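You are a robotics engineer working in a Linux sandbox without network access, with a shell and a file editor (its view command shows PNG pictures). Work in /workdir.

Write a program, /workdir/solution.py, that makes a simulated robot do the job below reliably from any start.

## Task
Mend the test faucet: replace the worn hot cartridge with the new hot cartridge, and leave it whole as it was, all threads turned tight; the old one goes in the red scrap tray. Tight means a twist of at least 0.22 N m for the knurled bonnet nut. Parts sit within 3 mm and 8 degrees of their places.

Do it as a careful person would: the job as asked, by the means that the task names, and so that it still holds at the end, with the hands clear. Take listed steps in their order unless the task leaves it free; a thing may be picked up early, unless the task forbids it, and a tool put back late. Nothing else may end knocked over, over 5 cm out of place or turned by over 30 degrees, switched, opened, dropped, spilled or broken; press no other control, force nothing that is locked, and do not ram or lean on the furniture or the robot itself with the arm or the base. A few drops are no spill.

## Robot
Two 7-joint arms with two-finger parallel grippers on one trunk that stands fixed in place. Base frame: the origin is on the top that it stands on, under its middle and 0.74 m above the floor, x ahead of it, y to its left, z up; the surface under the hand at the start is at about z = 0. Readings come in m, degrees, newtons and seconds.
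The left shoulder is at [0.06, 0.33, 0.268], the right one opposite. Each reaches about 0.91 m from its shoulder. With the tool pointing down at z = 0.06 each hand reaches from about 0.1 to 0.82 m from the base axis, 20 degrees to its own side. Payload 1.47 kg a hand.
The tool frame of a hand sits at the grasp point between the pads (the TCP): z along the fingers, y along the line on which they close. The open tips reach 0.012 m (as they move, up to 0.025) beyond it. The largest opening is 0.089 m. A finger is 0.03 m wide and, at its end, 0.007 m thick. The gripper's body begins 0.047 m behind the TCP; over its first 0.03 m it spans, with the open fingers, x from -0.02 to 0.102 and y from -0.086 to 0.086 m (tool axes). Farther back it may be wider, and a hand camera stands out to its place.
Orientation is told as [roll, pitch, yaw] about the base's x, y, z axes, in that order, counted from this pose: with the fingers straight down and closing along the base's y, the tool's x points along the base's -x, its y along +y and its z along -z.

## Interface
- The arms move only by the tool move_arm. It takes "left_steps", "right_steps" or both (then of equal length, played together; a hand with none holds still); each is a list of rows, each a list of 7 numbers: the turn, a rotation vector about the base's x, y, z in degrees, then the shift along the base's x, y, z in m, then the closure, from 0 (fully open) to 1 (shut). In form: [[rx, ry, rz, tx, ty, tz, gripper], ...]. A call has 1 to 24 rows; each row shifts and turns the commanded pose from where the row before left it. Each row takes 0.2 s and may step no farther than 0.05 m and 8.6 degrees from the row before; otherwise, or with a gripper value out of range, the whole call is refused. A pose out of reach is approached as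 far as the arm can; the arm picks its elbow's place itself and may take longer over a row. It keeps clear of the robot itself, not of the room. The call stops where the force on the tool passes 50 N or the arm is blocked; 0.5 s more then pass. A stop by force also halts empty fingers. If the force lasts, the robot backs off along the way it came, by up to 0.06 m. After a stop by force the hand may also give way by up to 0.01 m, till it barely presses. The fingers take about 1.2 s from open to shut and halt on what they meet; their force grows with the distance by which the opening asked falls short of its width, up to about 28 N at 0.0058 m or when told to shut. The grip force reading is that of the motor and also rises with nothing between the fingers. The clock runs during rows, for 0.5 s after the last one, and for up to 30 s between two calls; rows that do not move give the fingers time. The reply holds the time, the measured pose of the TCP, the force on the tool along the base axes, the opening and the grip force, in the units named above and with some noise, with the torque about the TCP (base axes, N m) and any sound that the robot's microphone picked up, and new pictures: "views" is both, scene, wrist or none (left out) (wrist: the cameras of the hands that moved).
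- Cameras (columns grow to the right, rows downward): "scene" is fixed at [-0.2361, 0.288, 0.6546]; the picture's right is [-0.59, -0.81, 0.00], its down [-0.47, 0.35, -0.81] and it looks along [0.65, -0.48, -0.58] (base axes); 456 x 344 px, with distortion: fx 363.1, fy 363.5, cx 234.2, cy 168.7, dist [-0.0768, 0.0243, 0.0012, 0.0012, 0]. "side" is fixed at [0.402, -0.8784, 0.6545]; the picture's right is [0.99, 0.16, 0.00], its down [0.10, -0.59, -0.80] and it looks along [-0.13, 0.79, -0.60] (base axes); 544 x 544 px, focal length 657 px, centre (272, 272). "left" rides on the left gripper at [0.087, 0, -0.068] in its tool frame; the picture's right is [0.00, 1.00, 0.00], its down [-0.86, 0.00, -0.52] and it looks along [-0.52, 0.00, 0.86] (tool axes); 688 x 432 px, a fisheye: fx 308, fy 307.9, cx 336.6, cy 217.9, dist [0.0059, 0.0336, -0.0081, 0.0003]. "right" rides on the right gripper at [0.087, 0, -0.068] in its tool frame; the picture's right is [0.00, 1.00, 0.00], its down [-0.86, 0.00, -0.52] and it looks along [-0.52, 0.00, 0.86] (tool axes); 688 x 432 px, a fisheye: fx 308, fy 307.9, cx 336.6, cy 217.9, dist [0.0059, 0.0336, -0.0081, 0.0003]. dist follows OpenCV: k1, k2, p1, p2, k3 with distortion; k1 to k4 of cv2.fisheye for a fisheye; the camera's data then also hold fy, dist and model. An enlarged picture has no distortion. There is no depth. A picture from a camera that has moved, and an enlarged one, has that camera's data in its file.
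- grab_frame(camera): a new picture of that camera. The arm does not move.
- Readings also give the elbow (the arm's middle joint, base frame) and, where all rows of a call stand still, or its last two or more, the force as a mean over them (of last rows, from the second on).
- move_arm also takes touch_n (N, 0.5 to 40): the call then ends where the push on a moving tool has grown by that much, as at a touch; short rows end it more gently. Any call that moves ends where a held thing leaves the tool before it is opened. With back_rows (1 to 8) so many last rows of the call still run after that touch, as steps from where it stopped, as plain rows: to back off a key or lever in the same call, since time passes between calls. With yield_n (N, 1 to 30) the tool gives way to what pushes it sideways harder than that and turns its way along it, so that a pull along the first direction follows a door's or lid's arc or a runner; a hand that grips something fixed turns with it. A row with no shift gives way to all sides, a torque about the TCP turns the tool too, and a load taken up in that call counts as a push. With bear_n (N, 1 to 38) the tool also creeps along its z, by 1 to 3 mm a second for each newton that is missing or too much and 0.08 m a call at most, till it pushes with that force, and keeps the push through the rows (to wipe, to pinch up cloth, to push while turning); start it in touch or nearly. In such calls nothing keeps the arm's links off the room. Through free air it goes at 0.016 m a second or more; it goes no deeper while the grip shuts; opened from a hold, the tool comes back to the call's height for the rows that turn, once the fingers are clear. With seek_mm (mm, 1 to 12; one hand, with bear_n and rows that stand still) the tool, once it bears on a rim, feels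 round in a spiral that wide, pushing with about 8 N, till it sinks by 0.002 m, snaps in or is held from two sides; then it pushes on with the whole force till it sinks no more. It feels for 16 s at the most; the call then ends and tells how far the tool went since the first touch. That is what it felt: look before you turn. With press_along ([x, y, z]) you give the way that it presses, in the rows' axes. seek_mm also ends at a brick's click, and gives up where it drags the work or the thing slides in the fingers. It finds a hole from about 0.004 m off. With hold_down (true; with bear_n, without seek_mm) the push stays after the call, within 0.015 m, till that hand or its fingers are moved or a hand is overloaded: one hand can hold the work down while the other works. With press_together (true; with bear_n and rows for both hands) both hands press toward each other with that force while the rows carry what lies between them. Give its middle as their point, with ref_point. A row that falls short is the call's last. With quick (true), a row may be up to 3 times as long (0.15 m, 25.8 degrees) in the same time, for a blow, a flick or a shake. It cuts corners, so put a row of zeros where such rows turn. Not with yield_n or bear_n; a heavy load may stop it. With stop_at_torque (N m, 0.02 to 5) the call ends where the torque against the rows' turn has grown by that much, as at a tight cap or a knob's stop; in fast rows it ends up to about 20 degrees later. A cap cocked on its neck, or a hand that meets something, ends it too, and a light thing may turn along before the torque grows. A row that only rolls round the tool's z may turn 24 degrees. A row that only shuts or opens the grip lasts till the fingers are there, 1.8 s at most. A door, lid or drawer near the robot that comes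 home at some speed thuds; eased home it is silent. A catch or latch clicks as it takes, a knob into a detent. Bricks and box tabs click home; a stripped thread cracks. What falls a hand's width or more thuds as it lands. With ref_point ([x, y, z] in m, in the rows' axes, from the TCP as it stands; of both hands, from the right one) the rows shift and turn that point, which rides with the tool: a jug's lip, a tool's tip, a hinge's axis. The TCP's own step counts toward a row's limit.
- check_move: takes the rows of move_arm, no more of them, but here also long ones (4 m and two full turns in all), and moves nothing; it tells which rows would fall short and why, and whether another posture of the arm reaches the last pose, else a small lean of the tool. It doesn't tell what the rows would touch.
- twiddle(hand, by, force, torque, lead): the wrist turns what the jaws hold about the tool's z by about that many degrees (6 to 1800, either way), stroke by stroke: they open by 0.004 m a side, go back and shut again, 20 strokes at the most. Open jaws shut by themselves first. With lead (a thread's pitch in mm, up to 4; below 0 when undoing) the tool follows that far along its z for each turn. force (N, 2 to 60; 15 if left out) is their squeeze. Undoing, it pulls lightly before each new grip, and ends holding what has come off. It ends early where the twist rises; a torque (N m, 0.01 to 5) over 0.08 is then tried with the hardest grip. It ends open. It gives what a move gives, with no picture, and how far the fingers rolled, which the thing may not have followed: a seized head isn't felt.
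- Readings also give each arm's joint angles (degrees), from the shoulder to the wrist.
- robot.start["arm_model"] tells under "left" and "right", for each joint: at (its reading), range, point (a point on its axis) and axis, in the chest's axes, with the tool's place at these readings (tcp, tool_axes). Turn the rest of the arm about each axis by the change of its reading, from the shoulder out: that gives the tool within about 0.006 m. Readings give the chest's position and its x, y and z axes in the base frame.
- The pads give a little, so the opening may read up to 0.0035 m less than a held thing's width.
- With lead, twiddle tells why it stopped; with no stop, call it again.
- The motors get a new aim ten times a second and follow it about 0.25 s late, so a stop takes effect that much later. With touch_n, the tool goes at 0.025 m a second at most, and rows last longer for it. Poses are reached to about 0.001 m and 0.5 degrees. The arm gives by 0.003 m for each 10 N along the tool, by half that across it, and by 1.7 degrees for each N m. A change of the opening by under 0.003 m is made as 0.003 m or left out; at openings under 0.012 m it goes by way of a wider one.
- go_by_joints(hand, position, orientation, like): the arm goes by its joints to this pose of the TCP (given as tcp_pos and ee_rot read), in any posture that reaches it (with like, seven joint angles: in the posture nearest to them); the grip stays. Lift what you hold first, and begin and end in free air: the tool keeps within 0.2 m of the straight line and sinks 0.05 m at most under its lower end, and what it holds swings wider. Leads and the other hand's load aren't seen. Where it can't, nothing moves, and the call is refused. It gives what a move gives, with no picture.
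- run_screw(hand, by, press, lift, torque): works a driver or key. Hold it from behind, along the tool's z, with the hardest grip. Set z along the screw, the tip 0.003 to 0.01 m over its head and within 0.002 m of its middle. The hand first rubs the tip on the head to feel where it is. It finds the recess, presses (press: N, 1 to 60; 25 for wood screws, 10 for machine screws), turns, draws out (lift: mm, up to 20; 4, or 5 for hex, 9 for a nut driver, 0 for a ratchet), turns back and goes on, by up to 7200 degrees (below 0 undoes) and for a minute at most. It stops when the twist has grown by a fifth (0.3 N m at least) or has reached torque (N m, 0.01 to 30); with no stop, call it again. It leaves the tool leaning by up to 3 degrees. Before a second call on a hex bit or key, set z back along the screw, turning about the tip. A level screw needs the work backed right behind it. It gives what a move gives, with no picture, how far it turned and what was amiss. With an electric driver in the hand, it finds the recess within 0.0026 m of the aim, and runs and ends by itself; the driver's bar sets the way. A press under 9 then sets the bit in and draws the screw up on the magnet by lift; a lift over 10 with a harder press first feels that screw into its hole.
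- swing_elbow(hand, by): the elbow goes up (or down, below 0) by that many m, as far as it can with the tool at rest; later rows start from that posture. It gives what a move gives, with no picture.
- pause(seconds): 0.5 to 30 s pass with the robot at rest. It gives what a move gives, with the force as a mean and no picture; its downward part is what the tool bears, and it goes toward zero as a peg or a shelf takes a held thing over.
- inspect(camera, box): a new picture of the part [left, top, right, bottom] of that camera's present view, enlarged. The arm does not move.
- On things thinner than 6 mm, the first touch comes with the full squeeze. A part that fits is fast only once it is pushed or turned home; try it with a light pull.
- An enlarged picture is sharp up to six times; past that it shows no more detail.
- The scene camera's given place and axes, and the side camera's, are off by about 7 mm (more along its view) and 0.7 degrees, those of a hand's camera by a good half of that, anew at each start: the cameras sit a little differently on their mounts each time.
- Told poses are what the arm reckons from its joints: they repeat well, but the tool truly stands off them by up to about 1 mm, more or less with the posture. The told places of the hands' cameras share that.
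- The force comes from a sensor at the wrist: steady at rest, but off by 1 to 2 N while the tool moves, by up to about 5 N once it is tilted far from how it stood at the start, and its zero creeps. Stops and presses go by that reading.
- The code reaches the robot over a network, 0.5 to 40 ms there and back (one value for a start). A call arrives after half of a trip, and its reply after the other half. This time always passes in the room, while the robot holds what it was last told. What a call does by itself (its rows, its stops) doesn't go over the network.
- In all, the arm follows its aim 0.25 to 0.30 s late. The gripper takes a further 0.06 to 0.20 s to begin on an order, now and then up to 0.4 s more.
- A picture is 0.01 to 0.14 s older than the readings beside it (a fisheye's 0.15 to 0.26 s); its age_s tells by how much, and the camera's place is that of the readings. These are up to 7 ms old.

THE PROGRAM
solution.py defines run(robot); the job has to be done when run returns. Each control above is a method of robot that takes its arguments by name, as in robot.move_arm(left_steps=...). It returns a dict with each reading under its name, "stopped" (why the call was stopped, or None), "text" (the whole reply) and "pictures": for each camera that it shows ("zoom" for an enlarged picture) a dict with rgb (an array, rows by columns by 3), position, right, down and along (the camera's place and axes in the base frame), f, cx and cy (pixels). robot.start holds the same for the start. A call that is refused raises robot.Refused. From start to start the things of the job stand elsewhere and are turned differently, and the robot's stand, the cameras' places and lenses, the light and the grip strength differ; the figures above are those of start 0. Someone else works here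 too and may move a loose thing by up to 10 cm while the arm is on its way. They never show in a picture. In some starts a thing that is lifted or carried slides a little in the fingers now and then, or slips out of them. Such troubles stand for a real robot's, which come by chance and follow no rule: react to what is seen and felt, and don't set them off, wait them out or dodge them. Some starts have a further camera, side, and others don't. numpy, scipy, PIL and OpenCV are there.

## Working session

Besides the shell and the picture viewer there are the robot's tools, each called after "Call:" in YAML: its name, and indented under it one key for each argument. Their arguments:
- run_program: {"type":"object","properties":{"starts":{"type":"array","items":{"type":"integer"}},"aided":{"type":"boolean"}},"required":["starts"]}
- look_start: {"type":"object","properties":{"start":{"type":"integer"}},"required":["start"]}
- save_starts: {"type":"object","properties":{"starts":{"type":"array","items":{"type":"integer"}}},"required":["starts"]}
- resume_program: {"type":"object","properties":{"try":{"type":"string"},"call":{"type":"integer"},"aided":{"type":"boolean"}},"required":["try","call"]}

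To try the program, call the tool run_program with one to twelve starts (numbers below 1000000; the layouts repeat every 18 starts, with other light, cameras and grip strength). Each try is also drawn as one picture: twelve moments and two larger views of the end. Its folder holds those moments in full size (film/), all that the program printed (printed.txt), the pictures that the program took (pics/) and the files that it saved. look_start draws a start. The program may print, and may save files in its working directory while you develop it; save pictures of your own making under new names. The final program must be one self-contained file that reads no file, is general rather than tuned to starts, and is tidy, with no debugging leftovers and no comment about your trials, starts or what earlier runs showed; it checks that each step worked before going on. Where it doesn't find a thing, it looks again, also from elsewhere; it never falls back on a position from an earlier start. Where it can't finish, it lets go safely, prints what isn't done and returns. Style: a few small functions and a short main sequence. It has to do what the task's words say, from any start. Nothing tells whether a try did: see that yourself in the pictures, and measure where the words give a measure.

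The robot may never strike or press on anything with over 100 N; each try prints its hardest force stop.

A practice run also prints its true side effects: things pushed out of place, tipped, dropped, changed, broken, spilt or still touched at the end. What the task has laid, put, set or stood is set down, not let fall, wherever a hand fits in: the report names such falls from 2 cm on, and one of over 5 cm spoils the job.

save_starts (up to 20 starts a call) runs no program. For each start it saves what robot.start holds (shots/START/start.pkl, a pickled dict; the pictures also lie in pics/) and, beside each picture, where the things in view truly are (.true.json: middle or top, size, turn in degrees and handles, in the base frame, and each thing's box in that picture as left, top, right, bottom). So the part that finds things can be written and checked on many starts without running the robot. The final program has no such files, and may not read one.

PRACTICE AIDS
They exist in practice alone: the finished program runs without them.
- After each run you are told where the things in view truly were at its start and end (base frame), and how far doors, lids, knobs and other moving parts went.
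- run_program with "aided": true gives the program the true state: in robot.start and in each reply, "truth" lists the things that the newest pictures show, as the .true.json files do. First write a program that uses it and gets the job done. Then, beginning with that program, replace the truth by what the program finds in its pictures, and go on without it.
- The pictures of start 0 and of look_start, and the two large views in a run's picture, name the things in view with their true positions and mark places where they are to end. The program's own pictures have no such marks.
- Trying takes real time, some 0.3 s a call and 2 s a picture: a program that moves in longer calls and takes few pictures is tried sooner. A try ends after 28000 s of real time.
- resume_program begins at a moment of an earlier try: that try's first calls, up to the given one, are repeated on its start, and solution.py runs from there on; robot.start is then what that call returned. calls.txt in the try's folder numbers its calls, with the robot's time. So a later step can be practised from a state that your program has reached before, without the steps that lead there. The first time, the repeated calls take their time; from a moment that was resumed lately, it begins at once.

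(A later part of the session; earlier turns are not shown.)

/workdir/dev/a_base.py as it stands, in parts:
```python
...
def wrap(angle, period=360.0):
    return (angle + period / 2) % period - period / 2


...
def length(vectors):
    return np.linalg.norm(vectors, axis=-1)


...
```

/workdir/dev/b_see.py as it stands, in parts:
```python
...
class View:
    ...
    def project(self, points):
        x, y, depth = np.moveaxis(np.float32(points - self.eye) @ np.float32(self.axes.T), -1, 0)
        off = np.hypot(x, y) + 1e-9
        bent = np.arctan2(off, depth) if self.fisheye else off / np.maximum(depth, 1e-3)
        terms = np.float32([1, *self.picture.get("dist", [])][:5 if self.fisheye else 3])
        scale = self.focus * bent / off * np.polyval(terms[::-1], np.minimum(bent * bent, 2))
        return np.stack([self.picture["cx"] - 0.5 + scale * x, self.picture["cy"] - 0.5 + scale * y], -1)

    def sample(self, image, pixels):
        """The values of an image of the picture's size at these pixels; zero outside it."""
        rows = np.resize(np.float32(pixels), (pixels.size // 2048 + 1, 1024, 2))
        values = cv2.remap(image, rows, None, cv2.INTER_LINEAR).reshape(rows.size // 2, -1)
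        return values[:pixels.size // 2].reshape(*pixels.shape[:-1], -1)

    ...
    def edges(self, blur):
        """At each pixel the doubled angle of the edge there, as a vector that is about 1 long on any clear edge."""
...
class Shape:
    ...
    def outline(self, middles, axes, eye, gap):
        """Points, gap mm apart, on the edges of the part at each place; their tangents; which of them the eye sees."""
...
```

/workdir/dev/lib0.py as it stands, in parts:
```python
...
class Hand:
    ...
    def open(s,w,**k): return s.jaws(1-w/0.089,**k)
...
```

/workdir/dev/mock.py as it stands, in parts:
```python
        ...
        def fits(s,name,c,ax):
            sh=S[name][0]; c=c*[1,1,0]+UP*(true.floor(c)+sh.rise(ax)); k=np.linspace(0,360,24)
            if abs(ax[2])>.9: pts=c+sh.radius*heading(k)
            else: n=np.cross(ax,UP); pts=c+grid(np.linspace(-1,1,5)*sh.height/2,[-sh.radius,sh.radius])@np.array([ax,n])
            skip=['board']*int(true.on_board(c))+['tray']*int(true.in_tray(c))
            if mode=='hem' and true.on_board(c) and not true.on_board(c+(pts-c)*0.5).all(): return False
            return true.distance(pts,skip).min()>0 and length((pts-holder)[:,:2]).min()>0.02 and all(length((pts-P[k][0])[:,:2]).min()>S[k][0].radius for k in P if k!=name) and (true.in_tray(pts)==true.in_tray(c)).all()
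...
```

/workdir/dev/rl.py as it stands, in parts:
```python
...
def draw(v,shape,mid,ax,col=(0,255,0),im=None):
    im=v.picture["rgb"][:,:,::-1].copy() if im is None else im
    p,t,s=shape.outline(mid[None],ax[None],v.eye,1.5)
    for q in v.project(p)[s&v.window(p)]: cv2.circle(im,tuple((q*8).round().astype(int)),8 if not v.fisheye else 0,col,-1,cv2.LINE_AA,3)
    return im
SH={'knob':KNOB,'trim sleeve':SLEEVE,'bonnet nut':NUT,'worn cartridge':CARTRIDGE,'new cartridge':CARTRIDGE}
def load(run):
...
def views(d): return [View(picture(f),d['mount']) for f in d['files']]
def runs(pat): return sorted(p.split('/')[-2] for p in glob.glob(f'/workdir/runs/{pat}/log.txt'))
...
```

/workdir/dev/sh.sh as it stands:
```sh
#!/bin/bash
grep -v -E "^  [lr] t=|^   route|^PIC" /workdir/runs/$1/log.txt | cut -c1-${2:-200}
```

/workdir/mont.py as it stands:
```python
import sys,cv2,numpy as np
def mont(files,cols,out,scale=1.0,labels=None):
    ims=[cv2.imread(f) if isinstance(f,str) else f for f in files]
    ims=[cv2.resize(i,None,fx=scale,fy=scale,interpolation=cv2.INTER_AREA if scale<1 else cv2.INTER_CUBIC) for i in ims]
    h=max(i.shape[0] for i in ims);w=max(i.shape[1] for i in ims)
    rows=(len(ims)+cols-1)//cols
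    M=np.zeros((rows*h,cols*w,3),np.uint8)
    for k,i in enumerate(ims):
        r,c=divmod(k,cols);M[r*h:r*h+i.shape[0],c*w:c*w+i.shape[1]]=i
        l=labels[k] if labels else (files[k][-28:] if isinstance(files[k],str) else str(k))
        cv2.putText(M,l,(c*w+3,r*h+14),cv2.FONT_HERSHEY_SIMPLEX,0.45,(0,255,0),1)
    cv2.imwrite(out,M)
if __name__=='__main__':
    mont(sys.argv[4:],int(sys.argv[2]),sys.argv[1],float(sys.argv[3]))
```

```bash
cd /workdir; for s in 2 9 16 17; do echo "== $s"; dev/sh.sh 020_start$s 150 | grep -E "^(FIT|EVENT|TROUBLE)" | tac | sed '/^EVENT/q' | tac | grep -v "TROUBLE.*not where" | head -22; done; cat dev/rl.py
```

```text
== 2
EVENT drop bonnet nut [-0.016 -0.018  0.148] [-84.   0.]
TROUBLE bonnet nut test drop
FIT bonnet nut score 0.35 [-12.4 -34.9  50.8] axis [ 0.7  -0.69 -0.19] mark was -40 err [-28.4 -85.1  41.8] yaw 131.0 tilt 180
FIT bonnet nut score 0.10 [ -4.1 -48.4  50.8] axis [ 0.7  -0.69 -0.19] mark was 22 err [-43.9 -81.6  41.8] yaw 131.0 tilt 180
FIT bonnet nut score 0.17 [ -5.4 -13.3  49.9] axis [-0.76 -0.65  0.04] mark was 22 err [ -17.9 -105.2   40.9] yaw 131.0 tilt 180
FIT bonnet nut score 0.35 [-20.1 -35.3  50.8] axis [ 0.7  -0.69 -0.19] mark was 22 err [-23.3 -79.4  41.8] yaw 131.0 tilt 180
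FIT bonnet nut score 0.09 [-26.  -52.9  50.8] axis [ 0.7  -0.69 -0.19] mark was 22 err [-31.7 -62.8  41.8] yaw 131.0 tilt 180
FIT bonnet nut score 0.16 [-13.5 -20.4  51. ] axis [ 0.24 -0.94 -0.25] mark was 22 err [-17.3 -94.5  42. ] yaw 131.0 tilt 180
FIT bonnet nut score 0.45 [-68.2 -23.2  20.6] axis [-0.69 -0.71  0.16] mark was 22 err [ 19.  -53.6  11.6] yaw 131.0 tilt 180
FIT bonnet nut score 0.21 [-68.9 -17.7  20.6] axis [-0.69 -0.71  0.16] mark was -4 err [ 23.5 -56.9  11.6] yaw 131.0 tilt 180
FIT bonnet nut score 0.46 [-68.5   8.1  20.5] axis [-0.69 -0.71  0.14] mark was -4 err [ 41.6 -75.3  11.5] yaw 131.0 tilt 180
FIT bonnet nut score 0.20 [-68.8  22.9  20.5] axis [-0.69 -0.71  0.14] mark was -8 err [ 52.3 -85.4  11.5] yaw 131.0 tilt 180
FIT bonnet nut score 0.45 [-67.3  28.3  20.5] axis [-0.69 -0.71  0.14] mark was -8 err [ 55.2 -90.3  11.5] yaw 131.0 tilt 180
FIT bonnet nut score 0.32 [-68.6 105.8  20.4] axis [-0.76  0.64 -0.13] mark was -8 err [ 111.3 -143.7   11.4] yaw 131.0 tilt 180
FIT bonnet nut score 0.09 [-69.6 116.8  20.4] axis [-0.76  0.64 -0.13] mark was 94 err [ 119.9 -150.7   11.4] yaw 131.0 tilt 180
FIT bonnet nut score 0.34 [-66.4 127.8  19.7] axis [ 0.76 -0.65 -0.03] mark was 94 err [ 125.5 -160.6   10.7] yaw 131.0 tilt 180
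TROUBLE bonnet nut the arm has no clear way there
FIT bonnet nut score 0.36 [-94.6 129.5  20.4] axis [ 0.75 -0.65 -0.12] mark was 37 err [ 146.4 -141.7   11.4] yaw 131.0 tilt 180
TROUBLE bonnet nut the arm has no clear way there
FIT bonnet nut score 0.37 [-126.4  130.3   20.2] axis [ 0.64  0.76 -0.09] mark was 7 err [ 169.3 -119.6   11.2] yaw 131.0 tilt 180
FIT bonnet nut score 0.11 [-126.9  129.3   20.2] axis [ 0.64  0.76 -0.09] mark was -2 err [ 168.9 -118.6   11.2] yaw 131.0 tilt 180
FIT bonnet nut score 0.42 [-126.7  140.    20.8] axis [-0.63 -0.75  0.21] mark was -2 err [ 176.4 -126.3   11.8] yaw 131.0 tilt 180
== 9
EVENT drop worn cartridge [ 0.141 -0.023  0.24 ] [-141.    0.]
TROUBLE worn cartridge test drop
FIT worn cartridge score 0.26 [141.2 -21.8  58. ] axis [0. 0. 1.] mark was -140 err [-0.5 -1.1 -0. ] yaw -141.0 tilt 0
FIT worn cartridge score 0.22 [141.  -21.8  58. ] axis [0. 0. 1.] mark was -140 err [-0.3 -1.  -0. ] yaw -141.0 tilt 0
FIT worn cartridge score 0.30 [-1.9  1.9 59.5] axis [0.2  0.02 0.98] mark was -140 err [117.2  83.7   1.5] yaw -141.0 tilt 0
FIT worn cartridge score 0.17 [ 13.2 -68.2  14.4] axis [-0.71  0.69 -0.16] mark was -140 err [ 56.9 122.3 -43.6] yaw -141.0 tilt 0
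FIT worn cartridge score 0.13 [-21.2  33.9  45.2] axis [-0.69  0.69  0.19] mark was -140 err [153.5  74.8 -12.8] yaw -141.0 tilt 0
FIT worn cartridge score 0.16 [   3.7 -110.5   24.1] axis [0.18 0.04 0.98] mark was -140 err [ 33.5 158.8 -33.9] yaw -141.0 tilt 0
FIT worn cartridge score 0.23 [-72.1  36.9  29.4] axis [0.13 0.15 0.98] mark was -140 err [191.5 108.7 -28.6] yaw -141.0 tilt 0
FIT worn cartridge score 0.09 [ 120.9 -241.4   29.7] axis [ 0.36 -0.17 -0.92] mark was -140 err [-141.9  168.   -28.3] yaw -141.0 tilt 0
FIT worn cartridge score 0.08 [  82.2 -261.4   35.7] axis [ 0.55  0.15 -0.82] mark was -140 err [-128.8  209.5  -22.3] yaw -141.0 tilt 0
FIT worn cartridge score 0.09 [  47.2 -283.7   37.4] axis [ 0.51  0.23 -0.83] mark was -140 err [-120.   250.1  -20.6] yaw -141.0 tilt 0
FIT worn cartridge score 0.08 [-133.3   46.     8.1] axis [ 0.55 -0.81 -0.2 ] mark was -140 err [241.  145.7 -49.9] yaw -141.0 tilt 0
FIT worn cartridge score 0.02 [  17.1 -298.3   10.8] axis [0.71 0.45 0.54] mark was -140 err [-109.1  281.8  -47.2] yaw -141.0 tilt 0
FIT worn cartridge score 0.13 [-148.7   33.7   28. ] axis [0. 0. 1.] mark was -140 err [243.2 165.3 -30. ] yaw -141.0 tilt 0
FIT worn cartridge score 0.28 [-165.2  -79.7   23.1] axis [0.25 0.36 0.9 ] mark was -140 err [174.4 257.  -34.9] yaw -141.0 tilt 0
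FIT worn cartridge score 0.25 [-71.9  35.7  24.6] axis [0.16 0.21 0.97] mark was -140 err [190.5 109.4 -33.4] yaw -141.0 tilt 0
FIT worn cartridge score 0.16 [-162.6  306.2   11.4] axis [ 0.76  0.65 -0.05] mark was -140 err [446.3 -16.9 -46.6] yaw -141.0 tilt 0
FIT worn cartridge score 0.12 [135.9 -74.4  10.5] axis [-0.71  0.7  -0.02] mark was -140 err [-34.1  39.6 -47.5] yaw -141.0 tilt 0
FIT worn cartridge score 0.29 [ 3.6  2.  59.7] axis [-0.09 -0.35  0.93] mark was -140 err [113.4  79.6   1.7] yaw -141.0 tilt 0
FIT worn cartridge score 0.17 [418.  -99.5  16.2] axis [0.77 0.43 0.47] mark was -140 err [-250.7 -142.7  -41.8] yaw -141.0 tilt 0
FIT worn cartridge score 0.12 [ 396.6 -110.6   42.5] axis [ 0.16 -0.18  0.97] mark was -140 err [-243.5 -119.7  -15.5] yaw -141.0 tilt 0
== 16
EVENT drop new cartridge [ 0.029 -0.117  0.24 ] [ 75. -30.]
TROUBLE new cartridge test drop
FIT new cartridge score 0.05 [  52.7 -122.1   14.1] axis [0.36 0.92 0.15] mark was 89 err [ 82.2 -31.2   0.1] yaw -98.0 tilt 90
FIT new cartridge score 0.10 [  74.3 -187.2   10.6] axis [-0.3  -0.95 -0.02] mark was 89 err [20.9 -0.5 -3.4] yaw -98.0 tilt 90
FIT new cartridge score 0.10 [ 89.2 -98.   14. ] axis [-0.77 -0.62 -0.15] mark was 89 err [ 73.5 -74.1  -0. ] yaw -98.0 tilt 90
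FIT new cartridge score 0.14 [-35.7  33.6  45.1] axis [-0.7   0.69  0.19] mark was 89 err [254.9 -78.5  31.1] yaw -98.0 tilt 90
FIT new cartridge score 0.52 [  88.2 -202.    10.4] axis [ 0.99 -0.15 -0.01] mark was 89 err [ 0.6  0.1 -3.6] yaw -98.0 tilt 90
FIT new cartridge score 0.39 [  90.9 -205.7   10.4] axis [ 0.99 -0.15 -0.01] mark was 81 err [-4.   0.8 -3.6] yaw -98.0 tilt 90
TROUBLE new cartridge it has been moved
FIT new cartridge score 0.40 [  90.6 -205.5   10.4] axis [ 0.99 -0.15 -0.01] mark was 82 err [-3.7  0.9 -3.6] yaw -98.0 tilt 90
FIT new cartridge score 0.45 [-165.4 -149.9   11.1] axis [ 1.    0.03 -0.04] mark was 90 err [-0.5 -0.1 -2.9] yaw -89.0 tilt 90
FIT new cartridge score 0.58 [-161.7 -153.5   11.1] axis [ 1.    0.03 -0.04] mark was 92 err [-5.6 -0.1 -2.9] yaw -89.0 tilt 90
TROUBLE new cartridge it has been moved
FIT new cartridge score 0.58 [-161.9 -153.4   11.1] axis [ 1.    0.03 -0.04] mark was 92 err [-5.4 -0.1 -2.9] yaw -89.0 tilt 90
TROUBLE new cartridge the fingers did not close on it
FIT new cartridge score 0.50 [-165.6 -149.9   10.5] axis [ 1.    0.02 -0.02] mark was 92 err [-0.3 -0.9 -3.5] yaw -89.0 tilt 90
FIT new cartridge score 0.41 [-163.9 -151.8   10.5] axis [ 1.    0.02 -0.02] mark was 92 err [-3.  -0.8 -3.5] yaw -89.0 tilt 90
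FIT new cartridge score 0.51 [ -61.2 -218.8   10.4] axis [ 1.   -0.   -0.02] mark was 90 err [ 0.1 -0.3 -3.6] yaw -90.0 tilt 90
FIT new cartridge score 0.51 [ -57.  -223.1   10.4] axis [ 1.   -0.   -0.02] mark was 90 err [-5.9 -0.2 -3.6] yaw -90.0 tilt 90
TROUBLE new cartridge it has been moved
FIT new cartridge score 0.50 [ -56.5 -223.4   10.4] axis [ 1.   -0.   -0.02] mark was 90 err [-6.4 -0.3 -3.6] yaw -90.0 tilt 90
TROUBLE new cartridge the fingers did not close on it
== 17
EVENT drop knob [ 0.    -0.02   0.148] [-88.   0.]
TROUBLE knob test drop
FIT knob score 0.30 [  1.6 -38.8  55.7] axis [ 0.69 -0.69  0.2 ] mark was -133 err [-31.6 605.4 779.7] yaw 29.0 tilt 180
FIT knob score 0.43 [-65.8  21.2  25.8] axis [-0.68 -0.7   0.22] mark was -133 err [ 58.4 611.  749.8] yaw 29.0 tilt 180
FIT knob score 0.33 [-91.9  -4.6  19.4] axis [-0.7  -0.69  0.17] mark was -94 err [ 58.6 647.6 743.4] yaw 29.0 tilt 180
FIT knob score 0.11 [-97.9   6.5  19.4] axis [-0.7  -0.69  0.17] mark was -62 err [ 70.6 644.  743.4] yaw 29.0 tilt 180
FIT knob score 0.43 [-68.8   1.8  20.3] axis [ 0.65  0.68 -0.34] mark was -62 err [ 46.8 626.8 744.3] yaw 29.0 tilt 180
FIT knob score 0.29 [-69.3 -12.1  20.3] axis [ 0.65  0.68 -0.34] mark was -94 err [ 37.3 636.9 744.3] yaw 29.0 tilt 180
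FIT knob score 0.40 [-67.1  26.   20. ] axis [ 0.71  0.69 -0.15] mark was -94 err [ 62.7 608.5 744. ] yaw 29.0 tilt 180
FIT knob score 0.12 [-71.8  32.1  20. ] axis [ 0.71  0.69 -0.15] mark was -82 err [ 70.4 607.5 744. ] yaw 29.0 tilt 180
FIT knob score 0.32 [-66.9  35.5  24.6] axis [ 0.65  0.75 -0.11] mark was -82 err [ 69.3 601.6 748.6] yaw 29.0 tilt 180
FIT knob score 0.24 [-68.8  29.9  24.6] axis [ 0.65  0.75 -0.11] mark was -84 err [ 66.7 606.9 748.6] yaw 29.0 tilt 180
FIT knob score 0.39 [-64.3  27.2  23.2] axis [0.71 0.7  0.01] mark was -84 err [ 61.6 605.6 747.2] yaw 29.0 tilt 180
FIT knob score 0.36 [-89.5  17.5  19.3] axis [-0.69 -0.71  0.16] mark was -30 err [ 72.5 630.4 743.3] yaw 29.0 tilt 180
FIT knob score 0.11 [-98.6  21.8  19.3] axis [-0.69 -0.71  0.16] mark was -153 err [ 82.  633.8 743.3] yaw 29.0 tilt 180
FIT knob score 0.36 [-66.3  26.1  20.9] axis [ 0.68  0.68 -0.25] mark was -153 err [ 62.3 607.9 744.9] yaw 29.0 tilt 180
FIT knob score 0.34 [-94.    7.6  25.8] axis [-0.69 -0.69  0.22] mark was -93 err [ 68.7 640.6 749.8] yaw 29.0 tilt 180
FIT knob score 0.39 [-68.4  25.5  19.4] axis [ 0.66  0.66 -0.35] mark was -93 err [ 63.3 609.8 743.4] yaw 29.0 tilt 180
FIT knob score 0.31 [-68.8  20.5  19.4] axis [ 0.66  0.66 -0.35] mark was -83 err [ 60.1 613.6 743.4] yaw 29.0 tilt 180
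FIT knob score 0.33 [-64.5  25.6  25.1] axis [ 0.7   0.7  -0.15] mark was -83 err [ 60.7 606.9 749.1] yaw 29.0 tilt 180
FIT knob score 0.28 [-89.5  -2.   24.4] axis [0.7 0.7 0.1] mark was -113 err [ 58.7 644.1 748.4] yaw 29.0 tilt 180
FIT knob score 0.07 [-108.5   -2.6   24.4] axis [0.7 0.7 0.1] mark was 4 err [ 71.7 658.  748.4] yaw 29.0 tilt 180
"""Loads the pictures and fits of a full run from its log."""
import sys,re,json,glob,time,collections
import numpy as np
exec(open('/workdir/dev/a_base.py').read()); exec(open('/workdir/dev/b_see.py').read()); exec(open('/workdir/dev/c_job.py').read())
np.set_printoptions(precision=4,suppress=True,linewidth=200)
say=print
sys.path.insert(0,'/workdir')
from mont import mont
def nums(s): return np.array([float(x) for x in re.findall(r'-?\d+\.?\d*(?:e-?\d+)?',s)])
def picture(f):
    d=json.load(open(f[:-4]+'.json')); d={k:np.array(v) if isinstance(v,list) else v for k,v in d.items()}
    d['rgb']=cv2.imread(f)[:,:,::-1].copy(); return d
def draw(v,shape,mid,ax,col=(0,255,0),im=None):
    im=v.picture["rgb"][:,:,::-1].copy() if im is None else im
    p,t,s=shape.outline(mid[None],ax[None],v.eye,1.5)
    for q in v.project(p)[s&v.window(p)]: cv2.circle(im,tuple((q*8).round().astype(int)),8 if not v.fisheye else 0,col,-1,cv2.LINE_AA,3)
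    return im
SH={'knob':KNOB,'trim sleeve':SLEEVE,'bonnet nut':NUT,'worn cartridge':CARTRIDGE,'new cartridge':CARTRIDGE}
def load(run):
    files=sorted(f for f in glob.glob(f'/workdir/runs/{run}/pics/*.png') if '/000_' not in f)
    files.sort(key=lambda f:int(f.split('/')[-1].split('_')[0]))
    out=[];pend=[];mount=None;step='';L=open(f'/workdir/runs/{run}/log.txt').read().split('\n')
    for k,l in enumerate(L):
        if l.startswith('cal '): x=nums(l)[2:]; mount=np.r_[x[:3]/1000,np.radians(x[3:])]
        if l.startswith('room '): x=nums(l); faucet=Frame(x[:2],x[3])
        if l.startswith('STEP'): step=l[5:]
        if l.startswith('PIC'):
            if 'zoom' in l: pend.append(files[int(l.split()[1])-1])
            else: pend=[]
        if l.startswith('FIT'):
            m=re.match(r'FIT (.*) score (\S+) \[(.*?)\] axis \[(.*?)\] mark was (\S+) (.*)',l)
            mid=faucet.world(nums(m[3])/1000); e=nums(m[6])
            out.append(dict(run=run,name=m[1],score=float(m[2]),mid=mid,axis=unit(nums(m[4])),true=mid-e[:3]/1000 if len(e) else None,yaw=e[3] if len(e) else None,files=pend[-2:],mount=mount,faucet=faucet,step=step,
                            kind='gauge' if L[k+1].startswith('GAUGE') else 'examine' if len(pend)>1 else 'sight')); pend=[]
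    return out
def views(d): return [View(picture(f),d['mount']) for f in d['files']]
def runs(pat): return sorted(p.split('/')[-2] for p in glob.glob(f'/workdir/runs/{pat}/log.txt'))
def log(*a): pass
```

```bash
cd /workdir/dev; cat ../mont.py; cat > t24.py <<'E'
from rl import *
import pickle
D=[d for r in runs('01[789]_*')+runs('020_*') for d in load(r)]
for d in D: d['ok']=d['true'] is not None and length(d['true']-d['mid'])<0.0075
pickle.dump([{k:(v if k!='faucet' else (v.origin,v.yaw)) for k,v in d.items()} for d in D],open('/tmp/fits.pkl','wb'))
c=collections.Counter((d['kind'],d['name'][-6:],'up' if abs(d['axis'][2])>.99 else 'ly' if abs(d['axis'][2])<.2 else 'lean',bool(d['ok']),d['score']>0.26) for d in D)
for k in sorted(c): print(k,c[k],end='; ')
F=[d for d in D if d['kind']=='examine' and not d['ok'] and d['score']>0.3]
F=F[::max(1,len(F)//8)][:8]
ims=[cv2.resize(draw(v,SH[d['name']],d['mid'],d['axis']),(380,380)) for d in F for v in views(d)]
cv2.imwrite('/tmp/m.png',np.vstack([np.hstack(ims[i:i+4]) for i in range(0,16,4)])); print([(d['run'],d['name'],d['score']) for d in F])
E
python t24.py; du -sh /workdir/runs; df -h /workdir | tail -1
```

```text
import sys,cv2,numpy as np
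def mont(files,cols,out,scale=1.0,labels=None):
    ims=[cv2.imread(f) if isinstance(f,str) else f for f in files]
    ims=[cv2.resize(i,None,fx=scale,fy=scale,interpolation=cv2.INTER_AREA if scale<1 else cv2.INTER_CUBIC) for i in ims]
    h=max(i.shape[0] for i in ims);w=max(i.shape[1] for i in ims)
    rows=(len(ims)+cols-1)//cols
    M=np.zeros((rows*h,cols*w,3),np.uint8)
    for k,i in enumerate(ims):
        r,c=divmod(k,cols);M[r*h:r*h+i.shape[0],c*w:c*w+i.shape[1]]=i
        l=labels[k] if labels else (files[k][-28:] if isinstance(files[k],str) else str(k))
        cv2.putText(M,l,(c*w+3,r*h+14),cv2.FONT_HERSHEY_SIMPLEX,0.45,(0,255,0),1)
    cv2.imwrite(out,M)
if __name__=='__main__':
    mont(sys.argv[4:],int(sys.argv[2]),sys.argv[1],float(sys.argv[3]))
('examine', 'et nut', 'lean', False, False) 3; ('examine', 'et nut', 'lean', False, True) 46; ('examine', 'et nut', 'lean', True, True) 1; ('examine', 'et nut', 'ly', False, False) 9; ('examine', 'et nut', 'ly', False, True) 46; ('examine', 'et nut', 'ly', True, True) 2; ('examine', 'et nut', 'up', True, True) 14; ('examine', 'knob', 'lean', False, False) 5; ('examine', 'knob', 'lean', False, True) 29; ('examine', 'knob', 'ly', False, False) 9; ('examine', 'knob', 'ly', False, True) 59; ('examine', 'knob', 'ly', True, True) 2; ('examine', 'knob', 'up', True, True) 8; ('examine', 'sleeve', 'lean', False, False) 15; ('examine', 'sleeve', 'lean', False, True) 2; ('examine', 'sleeve', 'lean', True, False) 1; ('examine', 'sleeve', 'lean', True, True) 1; ('examine', 'sleeve', 'ly', False, False) 11; ('examine', 'sleeve', 'ly', True, True) 7; ('examine', 'sleeve', 'up', True, True) 25; ('examine', 'tridge', 'lean', False, False) 227; ('examine', 'tridge', 'lean', False, True) 68; ('examine', 'tridge', 'ly', False, False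) 77; ('examine', 'tridge', 'ly', True, False) 3; ('examine', 'tridge', 'ly', True, True) 69; ('examine', 'tridge', 'up', False, False) 53; ('examine', 'tridge', 'up', True, False) 18; ('examine', 'tridge', 'up', True, True) 43; ('gauge', 'et nut', 'up', True, True) 24; ('gauge', 'knob', 'up', True, True) 22; ('gauge', 'sleeve', 'up', True, True) 24; ('gauge', 'tridge', 'up', True, True) 25; ('sight', 'et nut', 'lean', False, False) 37; ('sight', 'et nut', 'ly', False, False) 30; ('sight', 'et nut', 'ly', True, True) 2; ('sight', 'et nut', 'up', True, True) 119; ('sight', 'knob', 'lean', False, False) 2; ('sight', 'knob', 'lean', False, True) 11; ('sight', 'knob', 'ly', False, False) 53; ('sight', 'knob', 'ly', False, True) 4; ('sight', 'knob', 'ly', True, True) 2; ('sight', 'knob', 'up', True, True) 116; ('sight', 'sleeve', 'ly', True, True) 7; ('sight', 'sleeve', 'up', True, False) 9; ('sight', 'sleeve', 'up', True, True) 115; ('sight', 'tridge', 'lean', False, False) 35; ('sight', 'tridge', 'ly', False, True) 2; ('sight', 'tridge', 'ly', True, True) 37; ('sight', 'tridge', 'up', False, False) 2; ('sight', 'tridge', 'up', True, True) 134; [('018_start10', 'new cartridge', 0.31), ('020_start0', 'knob', 0.31), ('020_start2', 'new cartridge', 0.31), ('020_start3', 'bonnet nut', 0.31), ('020_start4', 'bonnet nut', 0.48), ('020_start5', 'bonnet nut', 0.44), ('020_start8', 'knob', 0.33), ('020_start9', 'worn cartridge', 0.39)]
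3.1G	/workdir/runs
/dev/vda        252G  4.6G   77G   6% /
```

View /tmp/m.png

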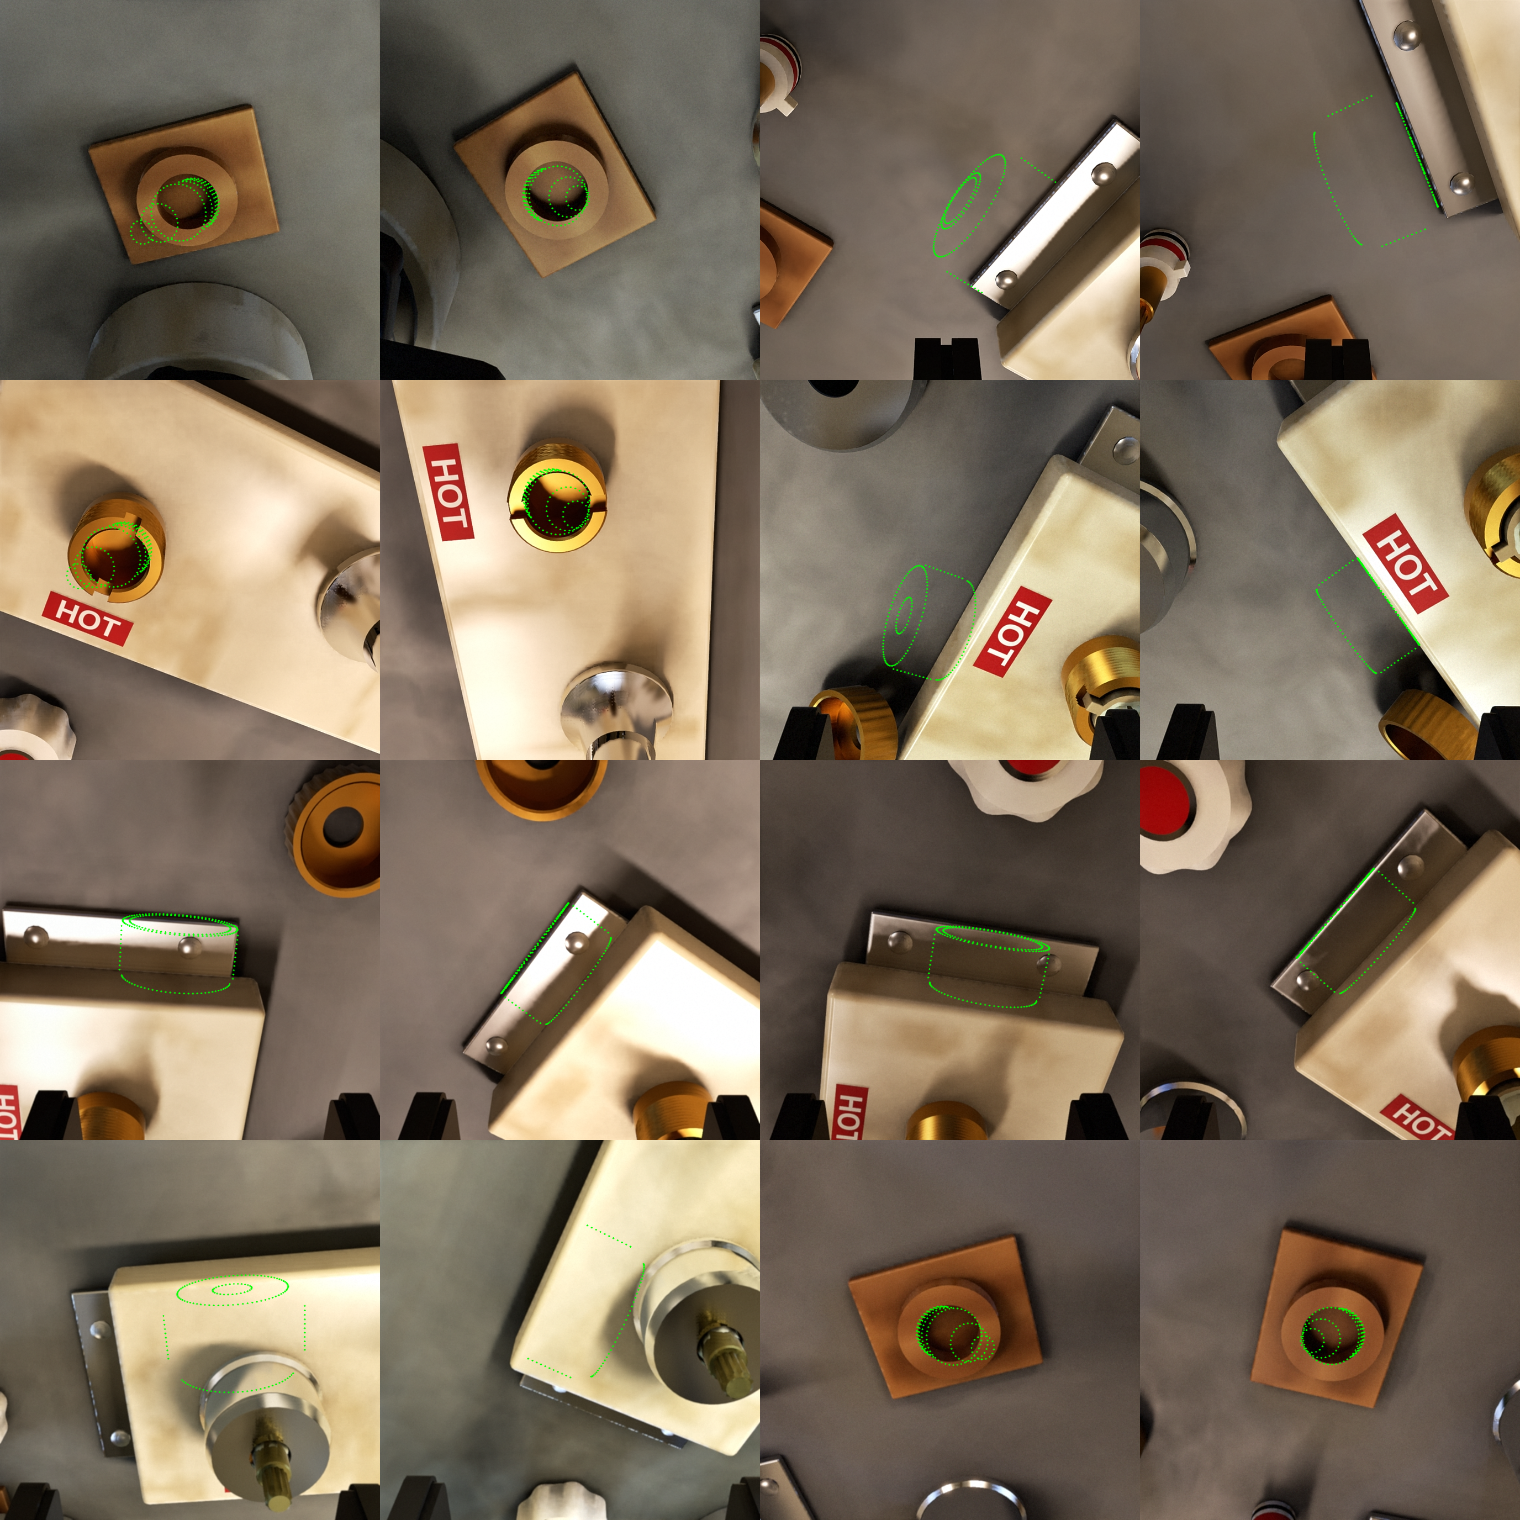

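```bash
cd /workdir/dev; cat > t25.py <<'E'
from rl import *
import pickle
D=pickle.load(open('/tmp/fits.pkl','rb'))
F=[];seen=set()
for d in D:
    key=(d['run'],d['name'],d['kind'],tuple((d['mid']*40).round()))
    if d['ok'] and d['score']<0.33 and key not in seen: seen.add(key); F.append(d)
print([(d['run'],d['name'],d['kind'],d['score']) for d in F])
ims=[cv2.resize(draw(v,SH[d['name']],d['mid'],d['axis']),(380,380)) for d in F for v in views(d)][:16]
ims+=[0*ims[0]]*(-len(ims)%4)
cv2.imwrite('/tmp/m.png',np.vstack([np.hstack(ims[i:i+4]) for i in range(0,len(ims),4)]))
E
python t25.py
```

```text
[('017_start0', 'new cartridge', 'gauge', 0.31), ('018_start1', 'new cartridge', 'gauge', 0.32), ('018_start12', 'trim sleeve', 'sight', 0.32), ('018_start13', 'new cartridge', 'sight', 0.32), ('019_start7', 'new cartridge', 'gauge', 0.31), ('020_start1', 'worn cartridge', 'examine', 0.3), ('020_start1', 'worn cartridge', 'examine', 0.23), ('020_start1', 'new cartridge', 'gauge', 0.32), ('020_start16', 'trim sleeve', 'examine', 0.17), ('020_start3', 'bonnet nut', 'examine', 0.27), ('020_start4', 'trim sleeve', 'examine', 0.28), ('020_start7', 'bonnet nut', 'sight', 0.32), ('020_start7', 'new cartridge', 'gauge', 0.32), ('020_start7', 'trim sleeve', 'sight', 0.26), ('020_start9', 'worn cartridge', 'examine', 0.26), ('020_start9', 'worn cartridge', 'examine', 0.22)]
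```

View /tmp/m.png

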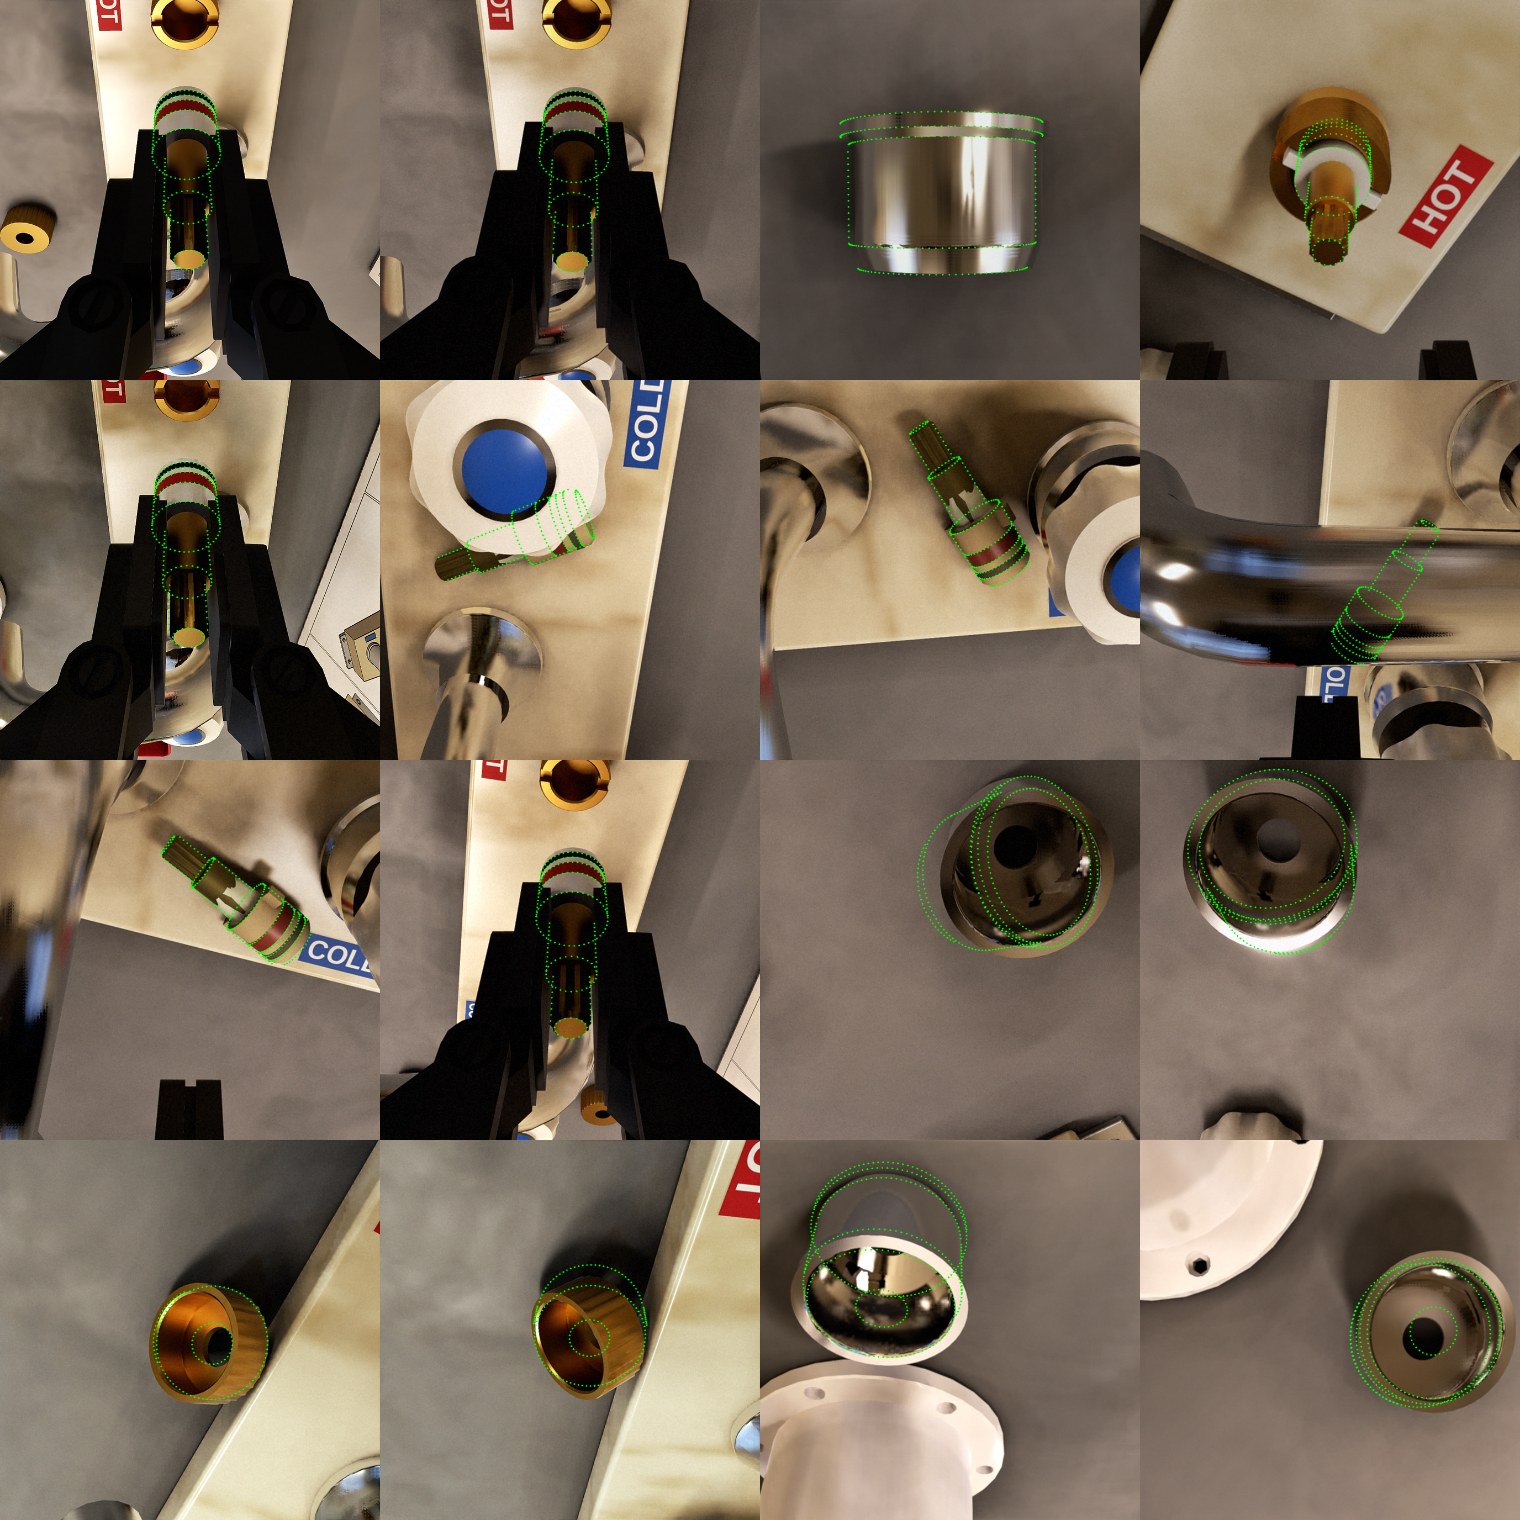

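```bash
cd /workdir/dev; cat > t26.py <<'E'
from rl import *
import pickle
D=pickle.load(open('/tmp/fits.pkl','rb'))
print('lying cartridge true z',collections.Counter((d['run'],d['name'][:3],round(d['true'][2],3)) for d in D if d['ok'] and 'cart' in d['name'] and abs(d['axis'][2])<.3))
def feats(v,sh,mid,ax):
    P,T,S=sh.outline(mid[None],ax[None],v.eye,2.4); P,T=P[S],T[S]
    px=v.project(P); t=v.project(P+0.001*T)-px; mm=v.focus*0.001/length(mid-v.eye)
    blur=0.0003*v.focus/length(mid-v.eye)
    f=v.sample(v.edges(2**(round(2*np.log2(blur))/2) if blur>0.6 else 0),px); x,y=t.T
    e=(x+1j*y)**2/(x*x+y*y+1e-9); ag=np.clip(-f[:,0]*e.real-f[:,1]*e.imag,-1,1)
    w=np.hypot(x,y)/mm
    d=length(px[:,None]-px[None])/mm
    K=np.exp(-(d/2.0)**2/2)*np.maximum(0,(e[:,None]*e[None].conj()).real)
    u=w/np.maximum(K@w,1e-6)
    u2=1/K.sum(1)
    ang=np.degrees(np.arctan2(*(px-v.project(mid)).T)); sec=np.array([np.average(ag,weights=u2*np.exp(-(wrap(ang-a)/30)**2)+1e-9) for a in range(0,360,30)])
    return [ag.mean(),np.average(ag,weights=w),np.average(ag,weights=u2),np.average(ag,weights=w)-abs(np.average(ag*e,weights=w)),np.average(ag,weights=u2)-abs(np.average(ag*e,weights=u2)),np.sort(sec)[:6].mean(),np.median(sec)]
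out=[];seen=collections.Counter()
for d in D:
    key=(d['run'],d['name'],d['kind'],tuple((d['mid']*60).round())); seen[key]+=1
    if d['kind']=='gauge' or seen[key]>2 or (not d['ok'] and d['score']<0.2) or (d['kind']=='sight' and d['run'][:3]!='020' and d['score']>0.42): continue
    d['f']=np.array([feats(v,SH[d['name']],d['mid'],d['axis']) for v in views(d)]); out.append(d)
pickle.dump(out,open('/tmp/feats.pkl','wb'))
for kind in('examine','sight'):
  for name in('knob','sleeve','nut','cartridge'):
    for ok in(1,0):
        F=np.array([d['f'].mean(0) for d in out if d['kind']==kind and d['name'].endswith(name) and d['ok']==ok])
        if len(F): print(kind,name,'true ' if ok else 'false',len(F),*[np.percentile(F,q,axis=0).round(2) for q in((10,50) if ok else (90,100))])
E
time python t26.py
```

```text
lying cartridge true z Counter({('020_start16', 'new', np.float64(0.014)): 25, ('018_start5', 'new', np.float64(0.011)): 18, ('019_start4', 'wor', np.float64(0.01)): 13, ('020_start1', 'wor', np.float64(0.04)): 12, ('019_start4', 'wor', np.float64(0.04)): 9, ('020_start17', 'new', np.float64(0.01)): 6, ('020_start7', 'wor', np.float64(0.01)): 6, ('020_start7', 'new', np.float64(0.01)): 6, ('020_start2', 'new', np.float64(0.01)): 4, ('020_start4', 'new', np.float64(0.01)): 4, ('020_start1', 'wor', np.float64(0.01)): 2, ('020_start1', 'wor', np.float64(0.014)): 1, ('020_start16', 'wor', np.float64(0.014)): 1, ('020_start2', 'wor', np.float64(0.014)): 1, ('020_start7', 'wor', np.float64(0.014)): 1})
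examine knob true  10 [0.31 0.29 0.3  0.2  0.24 0.16 0.26] [0.49 0.5  0.47 0.37 0.38 0.36 0.5 ]
examine knob false 57 [0.4  0.38 0.24 0.02 0.02 0.02 0.12] [0.44 0.42 0.27 0.05 0.06 0.08 0.19]
examine sleeve true  26 [0.22 0.22 0.2  0.12 0.14 0.14 0.19] [0.4  0.41 0.4  0.33 0.33 0.35 0.4 ]
examine sleeve false 14 [0.3  0.29 0.16 0.06 0.07 0.05 0.11] [0.34 0.34 0.19 0.13 0.11 0.09 0.12]
examine nut true  17 [0.35 0.36 0.33 0.22 0.3  0.19 0.38] [0.52 0.52 0.51 0.47 0.47 0.45 0.53]
examine nut false 47 [0.39 0.4  0.23 0.02 0.03 0.07 0.19] [0.63 0.59 0.3  0.14 0.14 0.11 0.23]
examine cartridge true  83 [0.16 0.17 0.15 0.07 0.04 0.1  0.16] [0.39 0.39 0.33 0.28 0.23 0.26 0.34]
examine cartridge false 39 [0.27 0.26 0.2  0.2  0.15 0.13 0.22] [0.35 0.34 0.26 0.28 0.24 0.21 0.3 ]
sight knob true  27 [0.48 0.51 0.48 0.39 0.38 0.37 0.49] [0.56 0.59 0.58 0.48 0.47 0.5  0.59]
sight knob false 18 [0.36 0.39 0.26 0.08 0.08 0.1  0.18] [0.5  0.45 0.28 0.08 0.09 0.1  0.21]
sight sleeve true  31 [0.36 0.41 0.39 0.17 0.2  0.24 0.35] [0.49 0.5  0.48 0.45 0.41 0.37 0.48]
sight nut true  28 [0.47 0.45 0.45 0.39 0.4  0.34 0.47] [0.56 0.56 0.57 0.51 0.52 0.46 0.6 ]
sight nut false 4 [0.22 0.26 0.22 0.08 0.09 0.11 0.27] [0.23 0.26 0.22 0.08 0.1  0.11 0.28]
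sight cartridge true  93 [0.31 0.3  0.32 0.19 0.19 0.23 0.33] [0.35 0.33 0.35 0.23 0.23 0.29 0.37]
sight cartridge false 2 [0.39 0.36 0.31 0.22 0.16 0.22 0.41] [0.39 0.36 0.32 0.22 0.17 0.23 0.42]
real	0m35.346s
user	0m32.487s
sys	0m2.158s
```

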